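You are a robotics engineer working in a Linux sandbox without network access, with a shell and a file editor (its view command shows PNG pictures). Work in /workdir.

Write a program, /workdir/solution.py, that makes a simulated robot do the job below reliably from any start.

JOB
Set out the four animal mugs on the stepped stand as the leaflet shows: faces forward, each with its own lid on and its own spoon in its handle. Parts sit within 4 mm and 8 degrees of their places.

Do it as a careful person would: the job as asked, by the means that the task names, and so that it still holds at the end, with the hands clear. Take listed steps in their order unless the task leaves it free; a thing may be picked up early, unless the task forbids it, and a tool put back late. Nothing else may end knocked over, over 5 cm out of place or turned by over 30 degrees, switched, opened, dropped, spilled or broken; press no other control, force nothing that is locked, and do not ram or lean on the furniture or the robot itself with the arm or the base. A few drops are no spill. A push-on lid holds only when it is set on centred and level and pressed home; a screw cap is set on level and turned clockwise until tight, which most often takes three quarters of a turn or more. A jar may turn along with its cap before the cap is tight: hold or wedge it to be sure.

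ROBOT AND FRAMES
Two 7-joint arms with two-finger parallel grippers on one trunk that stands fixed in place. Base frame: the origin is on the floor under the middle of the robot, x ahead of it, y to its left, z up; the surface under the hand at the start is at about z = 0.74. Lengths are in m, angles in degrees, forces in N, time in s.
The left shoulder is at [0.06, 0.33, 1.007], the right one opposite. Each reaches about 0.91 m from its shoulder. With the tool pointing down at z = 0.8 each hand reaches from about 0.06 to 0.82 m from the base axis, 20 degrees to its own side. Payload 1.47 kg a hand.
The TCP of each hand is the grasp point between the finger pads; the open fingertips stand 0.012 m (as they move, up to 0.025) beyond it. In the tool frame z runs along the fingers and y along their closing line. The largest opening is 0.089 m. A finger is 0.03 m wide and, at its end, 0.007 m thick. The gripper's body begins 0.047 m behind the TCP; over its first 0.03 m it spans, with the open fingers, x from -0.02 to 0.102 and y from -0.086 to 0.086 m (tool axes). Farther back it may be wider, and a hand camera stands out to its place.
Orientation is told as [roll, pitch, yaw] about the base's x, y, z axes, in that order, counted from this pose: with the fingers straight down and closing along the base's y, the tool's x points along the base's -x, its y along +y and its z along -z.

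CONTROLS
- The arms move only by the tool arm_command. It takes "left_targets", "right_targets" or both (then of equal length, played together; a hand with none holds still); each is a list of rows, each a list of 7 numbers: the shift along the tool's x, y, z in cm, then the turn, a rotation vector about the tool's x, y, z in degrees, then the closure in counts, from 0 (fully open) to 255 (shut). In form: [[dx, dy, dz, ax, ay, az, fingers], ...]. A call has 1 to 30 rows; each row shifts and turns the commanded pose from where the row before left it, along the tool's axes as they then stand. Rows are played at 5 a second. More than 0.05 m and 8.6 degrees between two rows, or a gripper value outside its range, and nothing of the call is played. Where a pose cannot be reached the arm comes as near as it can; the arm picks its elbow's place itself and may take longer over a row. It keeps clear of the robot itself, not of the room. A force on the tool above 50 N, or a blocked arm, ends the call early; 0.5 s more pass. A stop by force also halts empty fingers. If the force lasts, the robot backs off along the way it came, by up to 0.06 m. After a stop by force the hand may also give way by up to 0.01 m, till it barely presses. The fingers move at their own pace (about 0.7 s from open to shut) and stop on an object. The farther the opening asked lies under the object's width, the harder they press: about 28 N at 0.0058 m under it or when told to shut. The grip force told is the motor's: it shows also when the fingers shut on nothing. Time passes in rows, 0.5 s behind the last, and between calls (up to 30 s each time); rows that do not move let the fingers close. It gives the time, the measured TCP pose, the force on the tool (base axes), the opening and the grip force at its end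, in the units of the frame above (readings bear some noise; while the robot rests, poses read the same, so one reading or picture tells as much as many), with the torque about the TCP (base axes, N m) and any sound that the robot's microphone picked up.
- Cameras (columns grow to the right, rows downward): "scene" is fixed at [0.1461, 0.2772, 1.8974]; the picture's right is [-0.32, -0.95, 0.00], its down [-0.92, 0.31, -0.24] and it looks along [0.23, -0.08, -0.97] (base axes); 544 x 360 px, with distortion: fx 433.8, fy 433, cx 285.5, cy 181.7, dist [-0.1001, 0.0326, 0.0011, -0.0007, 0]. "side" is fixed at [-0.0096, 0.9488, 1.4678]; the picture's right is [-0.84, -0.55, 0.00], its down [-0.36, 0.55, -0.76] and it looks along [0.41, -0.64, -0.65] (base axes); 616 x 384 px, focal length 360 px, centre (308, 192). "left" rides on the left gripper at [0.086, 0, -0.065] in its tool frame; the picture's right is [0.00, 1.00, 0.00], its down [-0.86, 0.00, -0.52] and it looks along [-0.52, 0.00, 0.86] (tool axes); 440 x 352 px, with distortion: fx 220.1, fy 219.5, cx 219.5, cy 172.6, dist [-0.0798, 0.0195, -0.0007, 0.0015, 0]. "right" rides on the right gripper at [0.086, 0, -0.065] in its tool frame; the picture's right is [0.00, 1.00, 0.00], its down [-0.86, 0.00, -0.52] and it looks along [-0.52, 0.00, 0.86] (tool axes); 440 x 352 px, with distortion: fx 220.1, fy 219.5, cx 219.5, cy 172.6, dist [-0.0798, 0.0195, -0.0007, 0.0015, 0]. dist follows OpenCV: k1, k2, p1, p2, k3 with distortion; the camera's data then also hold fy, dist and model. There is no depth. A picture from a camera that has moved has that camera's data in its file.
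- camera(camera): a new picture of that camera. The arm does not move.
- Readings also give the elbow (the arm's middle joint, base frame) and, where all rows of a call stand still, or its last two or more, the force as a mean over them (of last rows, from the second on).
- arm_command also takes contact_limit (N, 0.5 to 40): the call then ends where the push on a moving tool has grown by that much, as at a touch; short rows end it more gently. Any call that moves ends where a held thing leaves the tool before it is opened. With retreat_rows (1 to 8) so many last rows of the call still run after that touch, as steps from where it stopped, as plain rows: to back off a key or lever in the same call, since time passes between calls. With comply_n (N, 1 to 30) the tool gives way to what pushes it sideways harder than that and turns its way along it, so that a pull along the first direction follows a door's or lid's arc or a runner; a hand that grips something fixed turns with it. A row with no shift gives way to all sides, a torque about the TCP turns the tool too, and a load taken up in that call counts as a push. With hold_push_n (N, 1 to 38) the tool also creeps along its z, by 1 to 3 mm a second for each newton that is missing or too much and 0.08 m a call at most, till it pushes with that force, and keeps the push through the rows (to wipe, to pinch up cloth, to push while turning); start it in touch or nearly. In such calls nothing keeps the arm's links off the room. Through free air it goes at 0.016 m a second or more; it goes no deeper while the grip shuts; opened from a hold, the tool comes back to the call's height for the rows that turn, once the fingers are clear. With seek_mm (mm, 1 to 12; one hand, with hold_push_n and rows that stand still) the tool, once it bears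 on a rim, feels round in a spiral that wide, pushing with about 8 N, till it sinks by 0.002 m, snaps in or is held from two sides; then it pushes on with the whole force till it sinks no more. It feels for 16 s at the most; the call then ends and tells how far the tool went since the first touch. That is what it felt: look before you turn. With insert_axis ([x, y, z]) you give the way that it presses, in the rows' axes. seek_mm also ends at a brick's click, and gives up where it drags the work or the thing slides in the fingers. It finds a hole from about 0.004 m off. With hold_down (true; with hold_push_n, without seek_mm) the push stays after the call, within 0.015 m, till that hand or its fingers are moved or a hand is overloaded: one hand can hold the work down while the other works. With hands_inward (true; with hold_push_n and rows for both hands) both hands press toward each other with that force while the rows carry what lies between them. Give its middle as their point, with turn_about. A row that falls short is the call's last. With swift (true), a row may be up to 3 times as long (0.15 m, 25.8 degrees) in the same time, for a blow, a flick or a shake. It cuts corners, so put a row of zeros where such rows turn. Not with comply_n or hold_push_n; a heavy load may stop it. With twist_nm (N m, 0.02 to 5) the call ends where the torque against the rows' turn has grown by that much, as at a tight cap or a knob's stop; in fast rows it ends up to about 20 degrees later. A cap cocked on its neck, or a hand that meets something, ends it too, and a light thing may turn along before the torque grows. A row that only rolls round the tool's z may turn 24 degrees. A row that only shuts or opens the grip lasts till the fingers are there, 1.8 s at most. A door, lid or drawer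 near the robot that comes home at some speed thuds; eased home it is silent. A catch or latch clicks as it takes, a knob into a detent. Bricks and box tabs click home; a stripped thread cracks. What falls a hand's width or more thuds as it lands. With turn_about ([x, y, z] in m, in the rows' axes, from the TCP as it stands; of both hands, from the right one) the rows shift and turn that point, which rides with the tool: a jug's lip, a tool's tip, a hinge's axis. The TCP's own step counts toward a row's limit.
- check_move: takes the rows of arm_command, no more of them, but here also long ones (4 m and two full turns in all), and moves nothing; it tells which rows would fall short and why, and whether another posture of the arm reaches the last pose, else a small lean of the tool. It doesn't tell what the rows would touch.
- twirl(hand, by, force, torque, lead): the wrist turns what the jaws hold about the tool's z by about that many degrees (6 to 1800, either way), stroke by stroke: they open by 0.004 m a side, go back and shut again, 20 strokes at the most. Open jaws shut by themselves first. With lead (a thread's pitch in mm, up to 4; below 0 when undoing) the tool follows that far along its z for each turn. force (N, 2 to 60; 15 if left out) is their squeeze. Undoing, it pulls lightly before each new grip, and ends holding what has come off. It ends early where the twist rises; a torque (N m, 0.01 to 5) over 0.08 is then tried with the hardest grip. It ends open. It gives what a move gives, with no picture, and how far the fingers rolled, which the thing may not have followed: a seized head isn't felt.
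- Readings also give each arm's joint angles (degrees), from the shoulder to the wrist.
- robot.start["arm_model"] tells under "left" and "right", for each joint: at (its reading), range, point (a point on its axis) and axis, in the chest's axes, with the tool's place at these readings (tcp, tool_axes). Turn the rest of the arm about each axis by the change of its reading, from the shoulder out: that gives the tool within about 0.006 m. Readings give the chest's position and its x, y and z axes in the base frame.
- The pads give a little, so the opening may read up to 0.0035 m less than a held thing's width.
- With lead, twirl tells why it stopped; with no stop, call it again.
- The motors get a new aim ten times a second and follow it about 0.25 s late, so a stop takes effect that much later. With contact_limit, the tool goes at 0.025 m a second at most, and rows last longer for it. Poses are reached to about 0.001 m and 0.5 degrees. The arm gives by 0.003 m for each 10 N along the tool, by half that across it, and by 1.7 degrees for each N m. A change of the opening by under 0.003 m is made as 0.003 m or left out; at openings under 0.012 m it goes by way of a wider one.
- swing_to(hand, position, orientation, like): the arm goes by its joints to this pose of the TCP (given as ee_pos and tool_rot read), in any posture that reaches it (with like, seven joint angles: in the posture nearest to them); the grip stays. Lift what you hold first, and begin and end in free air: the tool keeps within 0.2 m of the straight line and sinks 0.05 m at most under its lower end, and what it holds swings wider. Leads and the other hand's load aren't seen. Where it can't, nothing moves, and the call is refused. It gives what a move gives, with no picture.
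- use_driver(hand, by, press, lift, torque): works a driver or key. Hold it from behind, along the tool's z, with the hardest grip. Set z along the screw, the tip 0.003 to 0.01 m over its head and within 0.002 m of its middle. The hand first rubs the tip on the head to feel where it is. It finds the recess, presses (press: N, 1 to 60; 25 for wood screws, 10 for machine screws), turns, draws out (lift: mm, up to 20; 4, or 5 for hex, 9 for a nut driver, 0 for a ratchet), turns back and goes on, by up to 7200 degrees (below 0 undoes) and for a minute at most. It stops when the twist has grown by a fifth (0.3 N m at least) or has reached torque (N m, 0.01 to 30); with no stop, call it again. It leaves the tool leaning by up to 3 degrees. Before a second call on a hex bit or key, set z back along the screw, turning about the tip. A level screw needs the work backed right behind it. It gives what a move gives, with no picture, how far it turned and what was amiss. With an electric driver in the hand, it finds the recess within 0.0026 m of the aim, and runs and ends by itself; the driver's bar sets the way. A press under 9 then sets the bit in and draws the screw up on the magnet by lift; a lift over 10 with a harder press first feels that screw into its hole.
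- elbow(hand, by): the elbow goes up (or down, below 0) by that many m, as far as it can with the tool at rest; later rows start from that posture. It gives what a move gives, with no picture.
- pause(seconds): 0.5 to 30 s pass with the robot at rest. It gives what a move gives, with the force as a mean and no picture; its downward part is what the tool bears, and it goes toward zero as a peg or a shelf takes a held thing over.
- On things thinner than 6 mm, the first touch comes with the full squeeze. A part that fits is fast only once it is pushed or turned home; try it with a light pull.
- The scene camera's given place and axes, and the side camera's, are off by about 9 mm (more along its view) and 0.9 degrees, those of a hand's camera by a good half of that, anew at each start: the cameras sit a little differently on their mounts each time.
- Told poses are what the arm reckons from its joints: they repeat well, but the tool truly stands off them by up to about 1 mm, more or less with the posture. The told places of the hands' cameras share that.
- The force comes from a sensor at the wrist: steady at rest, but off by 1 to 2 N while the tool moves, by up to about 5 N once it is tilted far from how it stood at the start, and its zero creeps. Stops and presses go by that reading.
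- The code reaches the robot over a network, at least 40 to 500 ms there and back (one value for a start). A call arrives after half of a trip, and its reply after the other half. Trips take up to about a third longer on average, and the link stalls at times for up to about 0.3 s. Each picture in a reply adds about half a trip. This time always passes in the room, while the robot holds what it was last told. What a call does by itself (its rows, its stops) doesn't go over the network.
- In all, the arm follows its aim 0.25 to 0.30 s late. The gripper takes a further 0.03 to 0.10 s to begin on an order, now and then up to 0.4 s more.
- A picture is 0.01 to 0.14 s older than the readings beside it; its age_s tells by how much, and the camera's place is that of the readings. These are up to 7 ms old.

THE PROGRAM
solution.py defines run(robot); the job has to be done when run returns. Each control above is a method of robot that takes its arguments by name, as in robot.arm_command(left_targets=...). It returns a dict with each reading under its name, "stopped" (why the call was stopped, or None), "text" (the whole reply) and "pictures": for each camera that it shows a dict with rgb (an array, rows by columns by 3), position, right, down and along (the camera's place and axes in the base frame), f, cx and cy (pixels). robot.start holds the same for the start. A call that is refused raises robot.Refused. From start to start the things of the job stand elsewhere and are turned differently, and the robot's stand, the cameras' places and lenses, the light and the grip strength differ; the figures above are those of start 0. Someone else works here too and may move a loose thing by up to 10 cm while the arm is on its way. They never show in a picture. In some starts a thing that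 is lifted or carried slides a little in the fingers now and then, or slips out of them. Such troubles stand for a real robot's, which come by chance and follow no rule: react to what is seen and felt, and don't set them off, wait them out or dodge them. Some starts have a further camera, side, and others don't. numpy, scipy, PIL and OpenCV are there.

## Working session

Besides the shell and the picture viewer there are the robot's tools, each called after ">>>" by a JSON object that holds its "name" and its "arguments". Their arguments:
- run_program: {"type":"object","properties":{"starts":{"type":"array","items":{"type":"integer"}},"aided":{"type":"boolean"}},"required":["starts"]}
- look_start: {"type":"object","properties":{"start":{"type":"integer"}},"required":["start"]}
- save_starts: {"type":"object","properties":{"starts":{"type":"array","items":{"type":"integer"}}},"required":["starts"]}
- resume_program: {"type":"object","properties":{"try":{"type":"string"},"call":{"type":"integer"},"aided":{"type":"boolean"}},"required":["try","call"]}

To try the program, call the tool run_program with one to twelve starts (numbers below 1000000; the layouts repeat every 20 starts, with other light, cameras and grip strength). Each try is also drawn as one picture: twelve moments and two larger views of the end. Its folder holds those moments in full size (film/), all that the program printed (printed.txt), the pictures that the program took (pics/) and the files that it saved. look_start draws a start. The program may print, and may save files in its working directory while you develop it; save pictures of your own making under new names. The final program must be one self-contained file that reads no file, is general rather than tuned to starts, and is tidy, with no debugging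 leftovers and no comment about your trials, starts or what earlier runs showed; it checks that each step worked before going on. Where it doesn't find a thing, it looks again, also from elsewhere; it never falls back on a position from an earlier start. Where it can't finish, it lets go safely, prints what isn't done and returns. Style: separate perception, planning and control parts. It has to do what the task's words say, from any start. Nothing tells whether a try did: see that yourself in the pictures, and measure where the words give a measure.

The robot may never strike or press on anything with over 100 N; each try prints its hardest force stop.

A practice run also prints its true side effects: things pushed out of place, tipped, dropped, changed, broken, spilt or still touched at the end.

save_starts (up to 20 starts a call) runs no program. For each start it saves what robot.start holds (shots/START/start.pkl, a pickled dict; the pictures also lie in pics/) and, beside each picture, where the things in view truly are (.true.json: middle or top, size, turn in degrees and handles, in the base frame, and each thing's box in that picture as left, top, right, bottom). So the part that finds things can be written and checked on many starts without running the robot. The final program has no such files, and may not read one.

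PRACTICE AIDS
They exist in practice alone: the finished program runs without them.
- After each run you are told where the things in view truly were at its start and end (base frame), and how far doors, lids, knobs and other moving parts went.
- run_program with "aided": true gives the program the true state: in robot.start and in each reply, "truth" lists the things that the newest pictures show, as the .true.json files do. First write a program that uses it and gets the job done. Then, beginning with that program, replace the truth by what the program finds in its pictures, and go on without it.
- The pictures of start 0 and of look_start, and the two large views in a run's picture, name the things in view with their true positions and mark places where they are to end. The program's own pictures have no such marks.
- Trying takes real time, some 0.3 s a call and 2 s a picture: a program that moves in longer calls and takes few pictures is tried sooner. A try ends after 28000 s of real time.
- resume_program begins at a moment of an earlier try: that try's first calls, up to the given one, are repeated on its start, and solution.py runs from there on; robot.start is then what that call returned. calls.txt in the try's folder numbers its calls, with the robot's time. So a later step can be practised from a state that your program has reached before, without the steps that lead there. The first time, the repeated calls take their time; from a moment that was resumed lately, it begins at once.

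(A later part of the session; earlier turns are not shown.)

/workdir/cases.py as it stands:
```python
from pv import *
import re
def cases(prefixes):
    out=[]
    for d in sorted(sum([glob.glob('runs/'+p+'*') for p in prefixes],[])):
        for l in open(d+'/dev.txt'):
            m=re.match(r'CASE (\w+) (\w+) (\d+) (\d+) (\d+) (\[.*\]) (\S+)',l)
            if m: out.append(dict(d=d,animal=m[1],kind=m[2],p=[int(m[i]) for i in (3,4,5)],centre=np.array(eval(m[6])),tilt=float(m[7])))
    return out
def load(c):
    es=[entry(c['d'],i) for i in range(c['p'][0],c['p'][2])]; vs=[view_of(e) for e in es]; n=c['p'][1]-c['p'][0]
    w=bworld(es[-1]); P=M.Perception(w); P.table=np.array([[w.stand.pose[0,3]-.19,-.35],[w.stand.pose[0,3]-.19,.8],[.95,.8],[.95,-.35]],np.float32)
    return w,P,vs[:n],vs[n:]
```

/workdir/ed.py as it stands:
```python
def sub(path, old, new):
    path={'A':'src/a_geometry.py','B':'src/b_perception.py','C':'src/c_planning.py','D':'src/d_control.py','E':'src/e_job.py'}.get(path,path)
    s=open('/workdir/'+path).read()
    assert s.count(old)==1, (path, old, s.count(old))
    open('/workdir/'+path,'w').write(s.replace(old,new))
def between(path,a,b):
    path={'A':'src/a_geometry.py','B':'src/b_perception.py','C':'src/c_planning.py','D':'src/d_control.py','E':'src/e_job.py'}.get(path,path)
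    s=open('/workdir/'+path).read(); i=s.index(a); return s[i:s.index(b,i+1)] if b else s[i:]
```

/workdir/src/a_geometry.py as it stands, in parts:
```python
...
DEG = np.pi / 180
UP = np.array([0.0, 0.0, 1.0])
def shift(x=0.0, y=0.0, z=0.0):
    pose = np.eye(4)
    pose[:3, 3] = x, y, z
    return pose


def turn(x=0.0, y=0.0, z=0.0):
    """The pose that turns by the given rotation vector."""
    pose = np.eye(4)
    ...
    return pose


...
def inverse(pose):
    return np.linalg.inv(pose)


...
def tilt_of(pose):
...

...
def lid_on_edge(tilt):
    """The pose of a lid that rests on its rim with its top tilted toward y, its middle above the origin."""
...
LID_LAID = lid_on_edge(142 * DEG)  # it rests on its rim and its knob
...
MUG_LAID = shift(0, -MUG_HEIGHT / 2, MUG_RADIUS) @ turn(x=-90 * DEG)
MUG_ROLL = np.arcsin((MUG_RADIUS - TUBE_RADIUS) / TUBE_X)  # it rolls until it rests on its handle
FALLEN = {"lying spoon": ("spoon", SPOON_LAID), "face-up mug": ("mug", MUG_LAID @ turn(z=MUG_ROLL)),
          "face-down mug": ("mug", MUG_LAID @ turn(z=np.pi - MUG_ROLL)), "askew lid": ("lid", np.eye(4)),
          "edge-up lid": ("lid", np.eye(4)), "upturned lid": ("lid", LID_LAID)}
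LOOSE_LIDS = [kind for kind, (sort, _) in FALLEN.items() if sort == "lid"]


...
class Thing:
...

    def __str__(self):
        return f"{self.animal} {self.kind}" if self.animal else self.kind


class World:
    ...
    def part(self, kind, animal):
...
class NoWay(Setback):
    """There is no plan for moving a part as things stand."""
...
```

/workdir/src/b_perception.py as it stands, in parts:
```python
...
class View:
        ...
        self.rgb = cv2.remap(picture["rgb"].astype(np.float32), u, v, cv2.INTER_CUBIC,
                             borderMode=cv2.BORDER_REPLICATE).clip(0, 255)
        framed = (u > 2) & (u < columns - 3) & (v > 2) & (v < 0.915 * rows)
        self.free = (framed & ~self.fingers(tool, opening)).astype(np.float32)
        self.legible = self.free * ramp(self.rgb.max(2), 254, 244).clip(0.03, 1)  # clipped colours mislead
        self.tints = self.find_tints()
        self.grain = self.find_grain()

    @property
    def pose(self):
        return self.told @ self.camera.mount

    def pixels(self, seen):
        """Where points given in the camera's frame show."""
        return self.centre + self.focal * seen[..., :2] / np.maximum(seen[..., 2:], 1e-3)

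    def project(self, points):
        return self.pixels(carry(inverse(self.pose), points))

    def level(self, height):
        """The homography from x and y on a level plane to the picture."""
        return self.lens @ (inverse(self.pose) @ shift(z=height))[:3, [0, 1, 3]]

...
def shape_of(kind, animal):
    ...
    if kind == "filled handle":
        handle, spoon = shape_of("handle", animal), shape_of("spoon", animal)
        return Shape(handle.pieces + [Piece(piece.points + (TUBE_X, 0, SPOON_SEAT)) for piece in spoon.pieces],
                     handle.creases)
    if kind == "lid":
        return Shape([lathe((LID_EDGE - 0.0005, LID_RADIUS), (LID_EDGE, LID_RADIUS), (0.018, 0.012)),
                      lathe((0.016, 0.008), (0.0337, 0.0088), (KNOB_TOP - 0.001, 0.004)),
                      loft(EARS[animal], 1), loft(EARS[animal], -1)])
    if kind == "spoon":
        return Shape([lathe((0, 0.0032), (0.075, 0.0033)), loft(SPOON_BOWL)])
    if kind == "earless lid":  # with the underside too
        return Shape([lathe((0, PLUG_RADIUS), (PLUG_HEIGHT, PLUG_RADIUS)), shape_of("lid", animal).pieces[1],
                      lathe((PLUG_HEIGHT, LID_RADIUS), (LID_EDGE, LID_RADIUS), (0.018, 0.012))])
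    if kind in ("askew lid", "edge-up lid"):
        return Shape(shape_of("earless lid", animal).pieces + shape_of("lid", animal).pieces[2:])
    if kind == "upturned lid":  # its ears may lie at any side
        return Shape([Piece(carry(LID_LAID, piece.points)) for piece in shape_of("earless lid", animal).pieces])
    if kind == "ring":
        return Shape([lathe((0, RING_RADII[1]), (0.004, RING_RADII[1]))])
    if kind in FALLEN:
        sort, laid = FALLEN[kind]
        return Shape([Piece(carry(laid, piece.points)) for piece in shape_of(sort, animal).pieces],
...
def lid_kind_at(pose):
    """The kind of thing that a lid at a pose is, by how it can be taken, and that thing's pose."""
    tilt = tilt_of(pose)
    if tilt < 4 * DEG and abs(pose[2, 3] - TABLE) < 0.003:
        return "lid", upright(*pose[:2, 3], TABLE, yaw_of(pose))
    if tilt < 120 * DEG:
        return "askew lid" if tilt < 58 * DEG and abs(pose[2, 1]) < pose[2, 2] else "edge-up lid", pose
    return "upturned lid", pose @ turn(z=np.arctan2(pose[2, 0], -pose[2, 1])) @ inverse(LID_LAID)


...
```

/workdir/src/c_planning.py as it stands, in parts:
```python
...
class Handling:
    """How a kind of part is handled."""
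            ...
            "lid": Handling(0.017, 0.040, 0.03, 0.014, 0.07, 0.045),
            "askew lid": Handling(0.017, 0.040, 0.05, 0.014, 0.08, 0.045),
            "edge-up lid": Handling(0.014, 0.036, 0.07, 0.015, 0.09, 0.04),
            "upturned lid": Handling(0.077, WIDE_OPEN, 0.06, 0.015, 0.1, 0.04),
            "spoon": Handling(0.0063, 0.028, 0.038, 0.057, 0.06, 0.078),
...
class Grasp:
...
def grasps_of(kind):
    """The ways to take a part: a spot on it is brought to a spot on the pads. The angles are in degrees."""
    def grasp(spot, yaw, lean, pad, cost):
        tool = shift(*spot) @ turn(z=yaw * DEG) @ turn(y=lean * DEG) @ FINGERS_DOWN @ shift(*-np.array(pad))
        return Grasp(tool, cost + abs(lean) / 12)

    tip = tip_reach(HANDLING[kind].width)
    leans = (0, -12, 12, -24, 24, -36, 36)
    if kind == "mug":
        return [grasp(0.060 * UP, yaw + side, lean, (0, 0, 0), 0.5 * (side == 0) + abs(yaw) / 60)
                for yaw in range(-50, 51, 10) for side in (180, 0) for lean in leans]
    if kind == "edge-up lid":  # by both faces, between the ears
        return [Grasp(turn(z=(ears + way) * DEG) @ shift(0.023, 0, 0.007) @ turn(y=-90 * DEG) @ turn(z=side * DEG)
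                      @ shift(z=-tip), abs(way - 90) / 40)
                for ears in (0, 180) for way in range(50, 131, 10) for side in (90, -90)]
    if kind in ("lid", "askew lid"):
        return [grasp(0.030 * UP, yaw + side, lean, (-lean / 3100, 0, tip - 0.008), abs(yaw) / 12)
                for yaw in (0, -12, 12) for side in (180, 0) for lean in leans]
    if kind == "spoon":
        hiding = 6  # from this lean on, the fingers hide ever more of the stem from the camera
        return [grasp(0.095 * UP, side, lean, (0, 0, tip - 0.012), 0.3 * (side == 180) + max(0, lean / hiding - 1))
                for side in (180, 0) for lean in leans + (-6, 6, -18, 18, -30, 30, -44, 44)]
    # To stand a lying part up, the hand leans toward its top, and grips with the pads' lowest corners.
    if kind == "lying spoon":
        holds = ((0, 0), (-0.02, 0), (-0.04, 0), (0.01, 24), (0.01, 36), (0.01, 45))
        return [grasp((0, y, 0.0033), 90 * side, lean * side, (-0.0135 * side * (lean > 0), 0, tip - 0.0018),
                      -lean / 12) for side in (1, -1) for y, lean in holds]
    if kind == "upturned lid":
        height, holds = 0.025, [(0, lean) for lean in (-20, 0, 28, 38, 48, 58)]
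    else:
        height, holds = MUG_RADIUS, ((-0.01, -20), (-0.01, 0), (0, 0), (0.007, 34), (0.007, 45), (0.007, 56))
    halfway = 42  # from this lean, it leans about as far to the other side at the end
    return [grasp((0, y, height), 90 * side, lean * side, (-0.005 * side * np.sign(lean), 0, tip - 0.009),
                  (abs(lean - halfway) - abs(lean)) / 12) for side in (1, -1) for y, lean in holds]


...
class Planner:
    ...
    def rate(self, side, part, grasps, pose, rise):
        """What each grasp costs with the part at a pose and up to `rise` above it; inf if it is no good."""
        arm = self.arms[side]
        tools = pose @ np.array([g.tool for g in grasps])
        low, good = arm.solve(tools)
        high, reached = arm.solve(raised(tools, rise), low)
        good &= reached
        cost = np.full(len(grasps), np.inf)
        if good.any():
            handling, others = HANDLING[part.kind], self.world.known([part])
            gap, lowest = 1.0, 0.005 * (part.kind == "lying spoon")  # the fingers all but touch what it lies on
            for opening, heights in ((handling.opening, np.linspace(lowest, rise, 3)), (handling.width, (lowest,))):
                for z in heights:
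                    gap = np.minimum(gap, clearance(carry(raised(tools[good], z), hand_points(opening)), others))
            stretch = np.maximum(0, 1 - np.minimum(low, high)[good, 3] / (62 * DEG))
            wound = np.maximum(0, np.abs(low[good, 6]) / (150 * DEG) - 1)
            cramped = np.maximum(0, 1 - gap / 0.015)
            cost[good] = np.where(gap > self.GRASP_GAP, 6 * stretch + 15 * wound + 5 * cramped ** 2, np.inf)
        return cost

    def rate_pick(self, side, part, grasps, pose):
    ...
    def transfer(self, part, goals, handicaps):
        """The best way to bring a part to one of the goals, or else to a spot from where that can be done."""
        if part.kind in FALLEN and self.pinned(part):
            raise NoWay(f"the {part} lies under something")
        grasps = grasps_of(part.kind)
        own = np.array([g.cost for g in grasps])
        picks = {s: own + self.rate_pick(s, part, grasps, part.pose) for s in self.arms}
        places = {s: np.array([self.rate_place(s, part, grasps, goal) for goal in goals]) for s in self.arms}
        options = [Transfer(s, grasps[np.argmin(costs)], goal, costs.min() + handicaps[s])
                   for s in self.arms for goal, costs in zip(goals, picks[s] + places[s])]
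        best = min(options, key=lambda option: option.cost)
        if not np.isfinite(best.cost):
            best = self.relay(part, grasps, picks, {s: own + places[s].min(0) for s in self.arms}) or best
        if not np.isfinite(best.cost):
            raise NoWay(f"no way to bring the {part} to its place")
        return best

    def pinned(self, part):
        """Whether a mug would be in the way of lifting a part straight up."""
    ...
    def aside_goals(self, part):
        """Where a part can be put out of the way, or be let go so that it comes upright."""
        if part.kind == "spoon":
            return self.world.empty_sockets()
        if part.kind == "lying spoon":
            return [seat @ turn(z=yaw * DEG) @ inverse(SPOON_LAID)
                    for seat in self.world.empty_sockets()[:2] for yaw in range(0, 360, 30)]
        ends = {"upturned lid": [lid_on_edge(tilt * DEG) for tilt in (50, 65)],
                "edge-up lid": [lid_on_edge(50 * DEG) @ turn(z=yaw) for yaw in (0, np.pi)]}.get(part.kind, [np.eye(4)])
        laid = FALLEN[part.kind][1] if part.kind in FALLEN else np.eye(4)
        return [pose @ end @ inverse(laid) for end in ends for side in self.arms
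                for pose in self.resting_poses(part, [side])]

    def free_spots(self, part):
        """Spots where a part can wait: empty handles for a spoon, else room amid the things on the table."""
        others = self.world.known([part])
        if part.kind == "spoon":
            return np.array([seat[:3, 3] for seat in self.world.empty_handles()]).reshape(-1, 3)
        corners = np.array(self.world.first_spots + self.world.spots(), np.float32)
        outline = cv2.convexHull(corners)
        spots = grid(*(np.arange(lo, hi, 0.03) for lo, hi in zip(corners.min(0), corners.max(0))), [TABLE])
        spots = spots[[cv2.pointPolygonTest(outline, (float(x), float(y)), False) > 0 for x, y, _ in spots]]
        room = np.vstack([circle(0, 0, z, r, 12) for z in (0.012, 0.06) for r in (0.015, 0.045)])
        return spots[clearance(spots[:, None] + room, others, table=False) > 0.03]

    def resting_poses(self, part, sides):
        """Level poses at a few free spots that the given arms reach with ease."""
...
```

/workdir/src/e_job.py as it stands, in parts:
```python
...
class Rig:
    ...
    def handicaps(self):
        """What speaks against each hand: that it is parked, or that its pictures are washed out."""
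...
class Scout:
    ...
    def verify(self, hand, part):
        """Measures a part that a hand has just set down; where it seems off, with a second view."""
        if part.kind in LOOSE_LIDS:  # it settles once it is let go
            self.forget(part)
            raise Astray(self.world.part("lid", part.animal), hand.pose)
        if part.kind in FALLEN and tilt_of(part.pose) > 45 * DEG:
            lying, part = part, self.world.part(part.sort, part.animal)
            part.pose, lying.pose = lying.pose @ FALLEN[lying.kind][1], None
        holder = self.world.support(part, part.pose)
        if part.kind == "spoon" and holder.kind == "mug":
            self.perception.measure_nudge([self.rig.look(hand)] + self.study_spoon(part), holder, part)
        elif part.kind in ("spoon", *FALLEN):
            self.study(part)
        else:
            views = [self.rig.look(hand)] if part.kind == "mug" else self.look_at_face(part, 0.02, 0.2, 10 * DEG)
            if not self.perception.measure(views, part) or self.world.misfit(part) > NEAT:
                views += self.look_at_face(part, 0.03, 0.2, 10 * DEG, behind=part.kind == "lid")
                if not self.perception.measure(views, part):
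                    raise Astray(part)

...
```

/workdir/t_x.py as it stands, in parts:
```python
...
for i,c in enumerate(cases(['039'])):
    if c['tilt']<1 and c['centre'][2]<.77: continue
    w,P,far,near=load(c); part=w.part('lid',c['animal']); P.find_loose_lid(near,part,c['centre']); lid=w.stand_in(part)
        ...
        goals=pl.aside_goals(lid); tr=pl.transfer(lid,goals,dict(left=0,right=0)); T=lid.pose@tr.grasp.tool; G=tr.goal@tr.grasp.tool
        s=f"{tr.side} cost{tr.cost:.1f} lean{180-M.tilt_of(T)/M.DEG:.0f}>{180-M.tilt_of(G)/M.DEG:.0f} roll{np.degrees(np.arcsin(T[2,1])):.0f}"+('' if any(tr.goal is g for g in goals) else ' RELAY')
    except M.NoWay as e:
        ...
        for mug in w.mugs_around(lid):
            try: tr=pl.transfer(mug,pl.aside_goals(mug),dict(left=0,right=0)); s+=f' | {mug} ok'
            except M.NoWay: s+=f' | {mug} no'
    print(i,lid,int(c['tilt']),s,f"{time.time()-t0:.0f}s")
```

```bash
cd /workdir; python - <<'E'
from ed import *
sub('A','''          "face-down mug": ("mug", MUG_LAID @ turn(z=np.pi - MUG_ROLL)), "askew lid": ("lid", np.eye(4)),
          "edge-up lid": ("lid", np.eye(4)), "upturned lid": ("lid", LID_LAID)}
LOOSE_LIDS = [kind for kind, (sort, _) in FALLEN.items() if sort == "lid"]
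''','''          "face-down mug": ("mug", MUG_LAID @ turn(z=np.pi - MUG_ROLL)),
          "askew lid": ("lid", np.eye(4)), "upturned lid": ("lid", LID_LAID)}
LOOSE_LIDS = ("askew lid", "upturned lid")
''')
sub('A','''    def __str__(self):
        return f"{self.animal} {self.kind}" if''','''    @property
    def laid(self):
        """The pose, in its frame, of the part that it stands in for."""
        return FALLEN[self.kind][1] if self.kind in FALLEN else np.eye(4)

    def __str__(self):
        return f"{self.animal} {self.kind}" if''')
sub('B','if kind in ("askew lid", "edge-up lid"):','if kind == "askew lid":')
sub('B','''        return "askew lid" if tilt < 58 * DEG and abs(pose[2, 1]) < pose[2, 2] else "edge-up lid", pose
''','''        return "askew lid", pose
''')
sub('C','''            "askew lid": Handling(0.017, 0.040, 0.05, 0.014, 0.08, 0.045),
            "edge-up lid": Handling(0.014, 0.036, 0.07, 0.015, 0.09, 0.04),
''','''            "askew lid": Handling(0.0155, 0.036, 0.06, 0.015, 0.085, 0.045),
''')
sub('C',between('C','    if kind == "edge-up lid":','    if kind == "spoon":'),'''    if sort == "lid" and kind != "upturned lid":
        askew = kind == "askew lid"
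        by_knob = [grasp(0.030 * UP, yaw + side, lean, (-np.clip(lean, -36, 36) / 3100, 0, tip - 0.008), abs(yaw) / 12)
                   for yaw in (0, -12, 12) for side in (180, 0) for lean in leans + (-50, 50, -64, 64) * askew]
        by_faces = [Grasp(turn(z=(ears + way) * DEG) @ shift(0.023, 0, 0.007) @ turn(y=-90 * DEG) @ turn(z=side * DEG)
                          @ shift(z=-tip), 3 + abs(way - 90) / 40)
                    for ears in (0, 180) for way in range(50, 131, 10) for side in (90, -90)]
        return by_knob + by_faces * askew
'''.replace('sort == "lid" and kind != "upturned lid"','kind in ("lid", "askew lid")'))
sub('C','''    return [grasp((0, y, height), 90 * side, lean * side, (-0.005 * side * np.sign(lean), 0, tip - 0.009),
                  (abs(lean - halfway) - abs(lean)) / 12) for side in (1, -1) for y, lean in holds]
''','''    across = [grasp((0, y, height), 90 * side, lean * side, (-0.005 * side * np.sign(lean), 0, tip - 0.009),
                    (abs(lean - halfway) - abs(lean)) / 12) for side in (1, -1) for y, lean in holds]
    spins = (0, -30, 30, -60, 60, 90) if kind == "upturned lid" else (0,)
    return [Grasp(LID_LAID @ turn(z=spin * DEG) @ inverse(LID_LAID) @ hold.tool, hold.cost + abs(spin) / 10)
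            for spin in spins for hold in across]
''')
sub('C','''        good &= reached
        cost =''','''        lean = np.arccos(np.clip(-tools[:, 2, 2], -1, 1))
        good &= reached & (lean < 70 * DEG) & (np.abs(tools[:, 2, 1]) < np.sin(50 * DEG))
        cost =''')
sub('C','''            cost[good] = np.where(gap > self.GRASP_GAP, 6 * stretch + 15 * wound + 5 * cramped ** 2, np.inf)
''','''            flat = np.maximum(0, lean[good] / (56 * DEG) - 1)
            cost[good] = np.where(gap > self.GRASP_GAP, 6 * stretch + 15 * (wound + flat) + 5 * cramped ** 2, np.inf)
''')
sub('C','''        if part.kind in FALLEN and self.pinned(part):
            raise NoWay(f"the {part} lies under something")
        grasps = grasps_of(part.kind)
        own = np.array([g.cost for g in grasps])
        picks = {s: own + self.rate_pick(s, part, grasps, part.pose) for s in self.arms}
''','''        grasps = grasps_of(part.kind)
        own = np.array([g.cost for g in grasps])
        picks = {s: own + self.rate_pick(s, part, grasps, part.pose) for s in self.arms}
        if not np.isfinite(list(picks.values())).any() or (part.kind in FALLEN and self.pinned(part)):
            raise NoWay(f"no way to take the {part}")
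''')
sub('C','''costs.min() + handicaps[s])
''','''
                            costs.min() + handicaps[s] + 3 * tilt_of(goal @ part.laid))
''')
sub('C','''goal, 
''','''goal,
''')
sub('C',between('C','        ends = {"upturned lid"','    def free_spots('),'''        ends = {"askew lid": [np.eye(4), lid_on_edge(50 * DEG), lid_on_edge(50 * DEG) @ turn(z=np.pi)],
                "upturned lid": [lid_on_edge(50 * DEG), lid_on_edge(65 * DEG)]}.get(part.kind, [np.eye(4)])
        poses = [pose for side in self.arms for pose in self.resting_poses(part, [side])]
        return [pose @ end @ inverse(part.laid) for end in ends for pose in poses]

''')
sub('E','lying.pose @ FALLEN[lying.kind][1], None','lying.pose @ lying.laid, None')
s=open('t_x.py').read().replace("c['centre'][2]<.77: continue","c['centre'][2]<.77 or (c['tilt']<17): continue").replace("""            try: tr=pl.transfer(mug,pl.aside_goals(mug),dict(left=0,right=0)); s+=f' | {mug} ok'
            except M.NoWay: s+=f' | {mug} no'
""","""            s+=f' | {mug}'
""").replace("cost{tr.cost:.1f}","cost{tr.cost:.1f} g{180-M.tilt_of(lid.laid.T@tr.grasp.tool)/M.DEG:.0f} end{M.tilt_of(tr.goal@lid.laid)/M.DEG:.0f}").replace("int(c['tilt']),","int(c['tilt']),'ears',int(np.degrees(np.arcsin(abs(lid.pose[2,0])))),pl.pinned(lid),")
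open('t_x.py','w').write(s)
E
export OMP_NUM_THREADS=1 OPENBLAS_NUM_THREADS=1; python t_x.py
```

```text
0 bunny askew lid 20 ears 18 False left cost0.0 g0 end0 lean20>0 roll-8 15s
1 koala askew lid 56 ears 47 False right cost3.0 g36 end0 lean32>36 roll26 15s
2 fox askew lid 83 ears 78 False no way to take the fox askew lid | fox mug | koala mug 0s
6 fox askew lid 52 ears 34 False right cost2.1 g24 end0 lean39>24 roll34 14s
9 fox askew lid 67 ears 63 True no way to take the fox askew lid | fox mug | koala mug 0s
12 koala askew lid 73 ears 54 False no way to take the koala askew lid | koala mug | fox mug 0s
13 fox upturned lid 167 ears 0 False no way to take the fox upturned lid 0s
15 bunny upturned lid 136 ears 0 True no way to take the bunny upturned lid | fox mug | koala mug 0s
20 fox askew lid 81 ears 58 False no way to take the fox askew lid | fox mug | koala mug 0s
21 frog upturned lid 125 ears 0 False no way to take the frog upturned lid | fox mug | koala mug 0s
22 bunny askew lid 56 ears 22 True no way to take the bunny askew lid | bunny mug | fox mug 0s
23 koala upturned lid 143 ears 0 False left cost7.2 g114 end65 lean28>49 roll0 7s
```

```bash
cd /workdir && ls && wc -l src/*.py && cat build.sh && cat dev_slip.py && cat dev_wrap.py
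```

```text
__pycache__
acc.pkl
anom.py
build.sh
cases.py
close.pkl
d1.npy
d2.npy
data.py
dbg.pkl
dev_both.py
dev_drop.py
dev_flip.py
dev_flip_data.py
dev_job1.py
dev_look.py
dev_redo.py
dev_slip.py
dev_tip.py
dev_wrap.py
dots.npy
ed.py
explore_base.py
final.py
fing.py
fit_lid.py
fit_mug.py
fit_stand.py
hc0.pkl
hc1.pkl
hs0.pkl
hs1.pkl
kin.py
logs.py
loose.py
mount0.npy
mounts.pkl
mounts_ref.pkl
o1.txt
o2.txt
obst.py
odd.py
old
pics
pv.py
runs
s1.txt
s2.txt
shape.json
shape_state.pkl
sheet.py
sheet2.py
shots
solution.py
sp1.pkl
sp2.pkl
src
start0
t1.py
t_acc.py
t_acc2.py
t_aim.py
t_base.py
t_cal.py
t_close.py
t_det.py
t_diff.py
t_diff2.py
t_dots.py
t_dots2.py
t_drop.py
t_hc.py
t_hd.py
t_hd2.py
t_hs.py
t_loose.py
t_ls.py
t_lv.py
t_ly.py
t_moved.py
t_nb.py
t_p.py
t_plan.py
t_push.py
t_reg.py
t_rev.py
t_rg.py
t_route.py
t_s0.py
t_shape.py
t_slide.py
t_sp.py
t_sp2.py
t_sp3.py
t_stage.py
t_survey.py
t_tab.py
t_tint.py
t_tr.py
t_v.py
t_v2.py
t_v3.py
t_v4.py
t_v5.py
t_vis.py
t_x.py
truth.py
truthworld.py
v
vis0.py
   339 src/a_geometry.py
   928 src/b_perception.py
   400 src/c_planning.py
   112 src/d_control.py
   516 src/e_job.py
  2295 total
#!/bin/bash
cd /workdir
cat src/a_geometry.py src/b_perception.py src/c_planning.py src/d_control.py src/e_job.py > final.py
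if [ "$1" = final ]; then cp final.py solution.py; else cat final.py truthworld.py dev_wrap.py $2 > solution.py; fi
python -m py_compile solution.py && wc -l solution.py

# dev test: parts are let go on their way, so that their recovery is exercised
_SORTS=('lid',); _P=0.75; _RANGE=(0.45,0.97); _GATHER=True
_slipped=set(); _fly=Rig.fly; _rng=[None]; _last=[None]
def _fly2(self,hand,goal,load=None):
    if _rng[0] is None: _rng[0]=np.random.default_rng(int(abs(R.start['left_ee_pos'][0]*1e4+R.start['right_ee_pos'][1]*1e7)+R.start['pictures']['left']['rgb'].sum()))
    if load is not None and load.kind in _SORTS and load not in _slipped:
        _slipped.add(load)
        if _rng[0].random()<_P:
            points=np.vstack([hand_points(hand.width),carry(inverse(hand.pose)@load.pose,solid_points(load.kind))])
            corners=self.planner.route(hand.side,hand.aim,hand.joints,goal,points,[load])
            if corners[0][1] is None: hand.slide(corners[0][0],stride=0.04,rest=False)
            end=[j for p,j in corners if j is not None][-1]; j=hand.joints+_rng[0].uniform(*_RANGE)*(end-hand.joints)
            hand.swing(self.planner.arms[hand.side].forward(j[None])[0][0],j)
            grip=inverse(hand.pose)@load.pose
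            hand.set_opening(min(WIDE_OPEN,hand.width+0.014)); hand.settle(); hand.set_opening(0)
            log('SLIP',load,_at(),hand.pose[:3,3]*1000); _last[0]=load
            load.pose=hand.pose@grip
    return _fly(self,hand,goal,load)
Rig.fly=_fly2
_fa=Scout.find_again
def _fa2(self,thing,spot):
    if thing is not _last[0]: return _fa(self,thing,spot)
    _last[0]=None
    if not _GATHER:
        _fa(self,thing,spot)
        log('LANDED',[(t['name'],t['centre'],t['tilt']) for n,t in R.truth.items() if NAMES.get(n)==(thing.kind,thing.animal)]); return
    self.rig.rise(); views=[]; p0=len(R.log); self.forget(thing)
    for yaw in (0,90,180,270): views+=self.rig.look_at(Sight(np.append(spot,TABLE+0.06),yaw*DEG,62*DEG,0.32))
    t=[t for n,t in R.truth.items() if NAMES.get(n)==(thing.kind,thing.animal)][0]; p1=len(R.log)
    for yaw in (45,135,225,315): views+=self.rig.look_at(Sight(np.array(t['centre'])+_rng[0].normal(0,.005,3),yaw*DEG,62*DEG,0.24))
    log('CASE',thing.animal,thing.kind,p0,p1,len(R.log),t['centre'],t['tilt'])
Scout.find_again=_fa2
def _run_some(self):
    self.scout.survey()
    for k in range(1+PART_KINDS.index(_SORTS[-1])): self.set_out_all(self.world.parts[4*k:4*k+4],NEAT)
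if _GATHER: Job.run=_run_some


# ---------------- development logging (not part of the final program) ----------------
import pickle, sys, time, traceback, builtins
np.set_printoptions(precision=1,suppress=True,linewidth=200)
_out=open('dev.txt','w')
def log(*a): builtins.print(*a,file=_out,flush=True)
def print(*a): builtins.print(*a); log('PRINT',*a)
def _six(T): return np.r_[1000*T[:3,3],np.degrees(rotvec_of(T))]
def _stack():
    f=sys._getframe(2); names=[]; part=None
    while f:
        n=f.f_code.co_name
        if n in('overlook','comb','survey','find_again','study_lid','study_spoon','review','reach_for','watch','set_down','put_back','move','set_out','verify','lift'): names.append(n)
        if n=='set_out': part=f.f_locals.get('part')
        f=f.f_back
    return (str(part).replace(' ','_')+':' if part else '')+'/'.join(n for n in names[::-1] if n!='set_out')
class Rec:
    def __init__(s,robot):
        s.robot=robot; s.start=robot.start; s.Refused=robot.Refused; s.log=[]; s.truth={}; s.last=robot.start; s.n=0; s.note(robot.start); s.job=None; s.fresh=[]
    def note(s,r):
        for t in r.get('truth',[]) or []: s.truth[t['name']]=t
    def __getattr__(s,name):
        def f(**k):
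            try: r=getattr(s.robot,name)(**k)
            except s.Refused as e: s.n+=1; log('  REFUSED',s.n,_stack(),str(e)[:150]); raise
            s.n+=1; s.note(r)
            if name=='camera':
                pic=dict(r['pictures'][k['camera']]); pic['rgb']=cv2.imencode('.png',pic['rgb'])[1]; s.fresh=[t['name'] for t in r.get('truth',[]) or []]
                s.log.append(dict(tag=_stack(),side=k['camera'],pic=pic,truth=dict(s.truth),fresh=s.fresh,call=s.n,read={a:b for a,b in s.last.items() if a not in('pictures','text','truth','arm_model')},
                    aim=s.job.rig.hands[k['camera']].aim,belief={(t.kind,t.animal):t.pose for t in s.job.world.things},mounts={a:(c.mount,c.wood,c.calibrated) for a,c in s.job.rig.perception.cameras.items()}))
            else:
                s.last=r
                if r['stopped'] and not ('as much as was asked' in r['stopped'] and 'set_down' in _stack()): log('  STOP',s.n,_stack(),r['stopped'][:200])
            return r
        return f
    def err(s,thing):
        if thing.kind=='lying spoon' and thing.pose is not None:
            ts=[t for n,t in s.truth.items() if NAMES.get(n)==('spoon',thing.animal)]
            return f"dc{1000*(carry(thing.pose@SPOON_LAID,np.array([0,0,.055]))-ts[0]['centre'])} yaw{yaw_of(thing.pose)/DEG:.0f}/{ts[0]['yaw']} tilt{ts[0]['tilt']}" if ts else ''
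        if thing.kind=='upturned lid' and thing.pose is not None:
            ts=[t for n,t in s.truth.items() if NAMES.get(n)==('lid',thing.animal)]
            return f"dc{1000*(carry(thing.pose@LID_LAID,np.array([0,0,ts[0]['size'][2]/2]))-ts[0]['centre'])} tilt{tilt_of(thing.pose@LID_LAID)/DEG:.0f}/{ts[0]['tilt']}" if ts else ''
        if thing.kind in FALLEN and thing.pose is not None:
            ts=[t for n,t in s.truth.items() if NAMES.get(n)==('mug',thing.animal)]
            return f"dc{1000*(carry(thing.pose@FALLEN[thing.kind][1],np.array([.0175,0,.036]))-ts[0]['centre'])} dh{1000*(carry(thing.pose@FALLEN[thing.kind][1],np.array([.064,0,.039]))-ts[0]['handles'][0])} tilt{ts[0]['tilt']}" if ts else ''
        ts=[t for n,t in s.truth.items() if NAMES.get(n)==(thing.kind,thing.animal)]
        if not ts or thing.pose is None: return ''
        P=thing.pose
        if thing.kind=='spoon': P=P@shift(z=.055); P=upright(P[0,3],P[1,3],P[2,3]-.055,yaw_of(P))
        e=_six(inverse(truth_pose(ts[0]))@P); return f"err{e[[0,1,2,5]]}"+(f" TILT{ts[0]['tilt']}" if ts[0]['tilt']>2 else '')+('' if ts[0]['name'] in s.fresh else ' (old)')
R=None
def _wrap(cls,name,after):
    orig=getattr(cls,name)
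    def f(self,*a,**k):
        pre=[x.pose if isinstance(x,Thing) else None for x in a]
        try: r=orig(self,*a,**k)
        except Setback as e:
            if name in('move','study','survey'): log(f'  SETBACK {name} n{R.n} p{len(R.log)-1}:',e)
            raise
        after(self,r,pre,*a,**k); return r
    setattr(cls,name,f)
_m=[0]
def _refine(self,r,pre,*a,**k): _m[0]=r
_wrap(Perception,'refine',_refine)
def _at(): return f'n{R.n} p{len(R.log)-1}'
_wrap(Perception,'measure',lambda s,r,pre,views,t,doubts=None: log(f"  {_at()} measure {t} {'ok' if r else 'FAIL'} m{_m[0]:.2f} d{_six(inverse(pre[1])@t.pose)[[0,1,5]]} {R.err(t)}"))
_wrap(Perception,'measure_nudge',lambda s,r,pre,view,t,sp: log(f"  {_at()} nudge {t} d{_six(inverse(pre[1])@t.pose)[[0,1,5]]} misfit{s.world.misfit(t):.2f} {R.err(t)}"))
_wrap(Perception,'measure_mouth',lambda s,r,pre,view,t: log(f"  {_at()} base {t} d{_six(inverse(pre[1])@t.pose)[[0,1,5]]} {R.err(t)}"))
_wrap(Perception,'belies',lambda s,r,pre,view,t: r and log(f'  {_at()} BELIES {t} FAIL m{s.match([view],t,0.003):.2f} {R.err(t)}'))
def _shows(s,r,pre,views,t):
    if views and sys._getframe(2).f_code.co_name not in('measure','<genexpr>','find_spoons','choose') or 'review' in _stack(): log(f"  {_at()} shows {t} {'ok' if r else 'FAIL'} m{s.match(views,t,0.003):.2f}"+(f" g{glaze_share(views,t,s.world.known()):.2f}" if t.animal else '')+f" {R.err(t)}"+(' review' if 'review' in _stack() else ''))
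_wrap(Perception,'shows',_shows)
_ms=mark_strengths
def mark_strengths(*a):
    r=_ms(*a); log(f"  {_at()} marks {a[1]}",[round(float(x),2) for x in r]); return r
_choose=Perception.choose
def _choose2(s,views,t,peaks,*a,**k):
    r=_choose(s,views,t,peaks,*a,**k); log(f"  {_at()} choose {t}",sorted([round(float(p[0]),2) for p in peaks])[::-1][:3],f"m{s.match(best_views(views,t,5),t):.2f}" if r else 'none'); return r
Perception.choose=_choose2
_wrap(Perception,'measure_held',lambda s,r,pre,view,t,tool: log(f"  {_at()} held {t} m{s.match([view],t):.2f} d{_six(inverse(pre[1])@t.pose)} togoal{_six(inverse(s.world.goal_of(t))@t.pose) if t.kind in PART_KINDS else ''} {R.err(t)}"))
_wrap(Perception,'find_missing',lambda s,r,pre,views,around=None: log(f"  {_at()} find_missing({len(views)}) still missing:",[str(t) for t in s.world.missing() if t.kind not in FALLEN]))
_wrap(Planner,'transfer',lambda s,r,pre,part,goal,h: log(f"{part} {r.side} grasp{np.round(Rotation.from_matrix((r.grasp.tool@FINGERS_DOWN)[:3,:3]).as_euler('xyz',degrees=True))} cost{r.cost:.1f}"+('' if any(r.goal is g for g in goal) else ' RELAY'),'t',R.last['t']))
def _survey(s,r,pre):
    log('survey',_at(),'glare',{k:round(float(v),2) for k,v in s.rig.glare.items()},[_six(c.mount) for c in s.perception.cameras.values()])
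    log('   ',' | '.join(f"{t} {R.err(t).replace(' (old)','')}" for t in s.world.things if R.err(t)))
_wrap(Scout,'survey',_survey)
_wrap(Scout,'study',lambda *a: None)
_wrap(Scout,'find_again',lambda s,r,pre,t,spot: log(f"  {_at()} FIND_AGAIN {t}",('NOT FOUND' if t in s.world.missing() else 'OTHER WAY UP') if t.pose is None else f"d{_six(inverse(pre[0])@t.pose) if pre[0] is not None else ''} {R.err(t)}"))
_wrap(Handler,'move',lambda s,r,pre,t,goal: log(f"  {_at()} placed {t}"+(f" togoal{_six(inverse(s.world.goal_of(t))@t.pose)[[0,1,2,5]]}" if t.kind in PART_KINDS else '')))
_wrap(Rig,'look_at',lambda s,r,pre,*a: r or log(f'  {_at()} NOVIEW',_stack()))
_init=Job.__init__
def _init2(self,robot): _init(self,robot); robot.job=self
Job.__init__=_init2
_run=run
_jr=Job.run
def _jr2(self):
    try: _jr(self)
    except Exception: log(traceback.format_exc()); raise
Job.run=_jr2
def run(robot):
    global R
    R=Rec(robot); t0=time.process_time()
    try: _run(R)
    except Exception: print(traceback.format_exc())
    log('end',_at(),'t',R.last['t'],'cpu',round(time.process_time()-t0))
    if R.truth:
        P=truth_poses(R.truth.values()); w=World([])
        for t in w.things: t.pose=P.get((t.kind,t.animal))
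        log('TRUE',' | '.join(f"{t} {_six(inverse(w.goal_of(t))@t.pose)[[0,1,2,5]]}" for t in w.parts))
    pickle.dump((robot.start,R.log),open('log.pkl','wb'))
```

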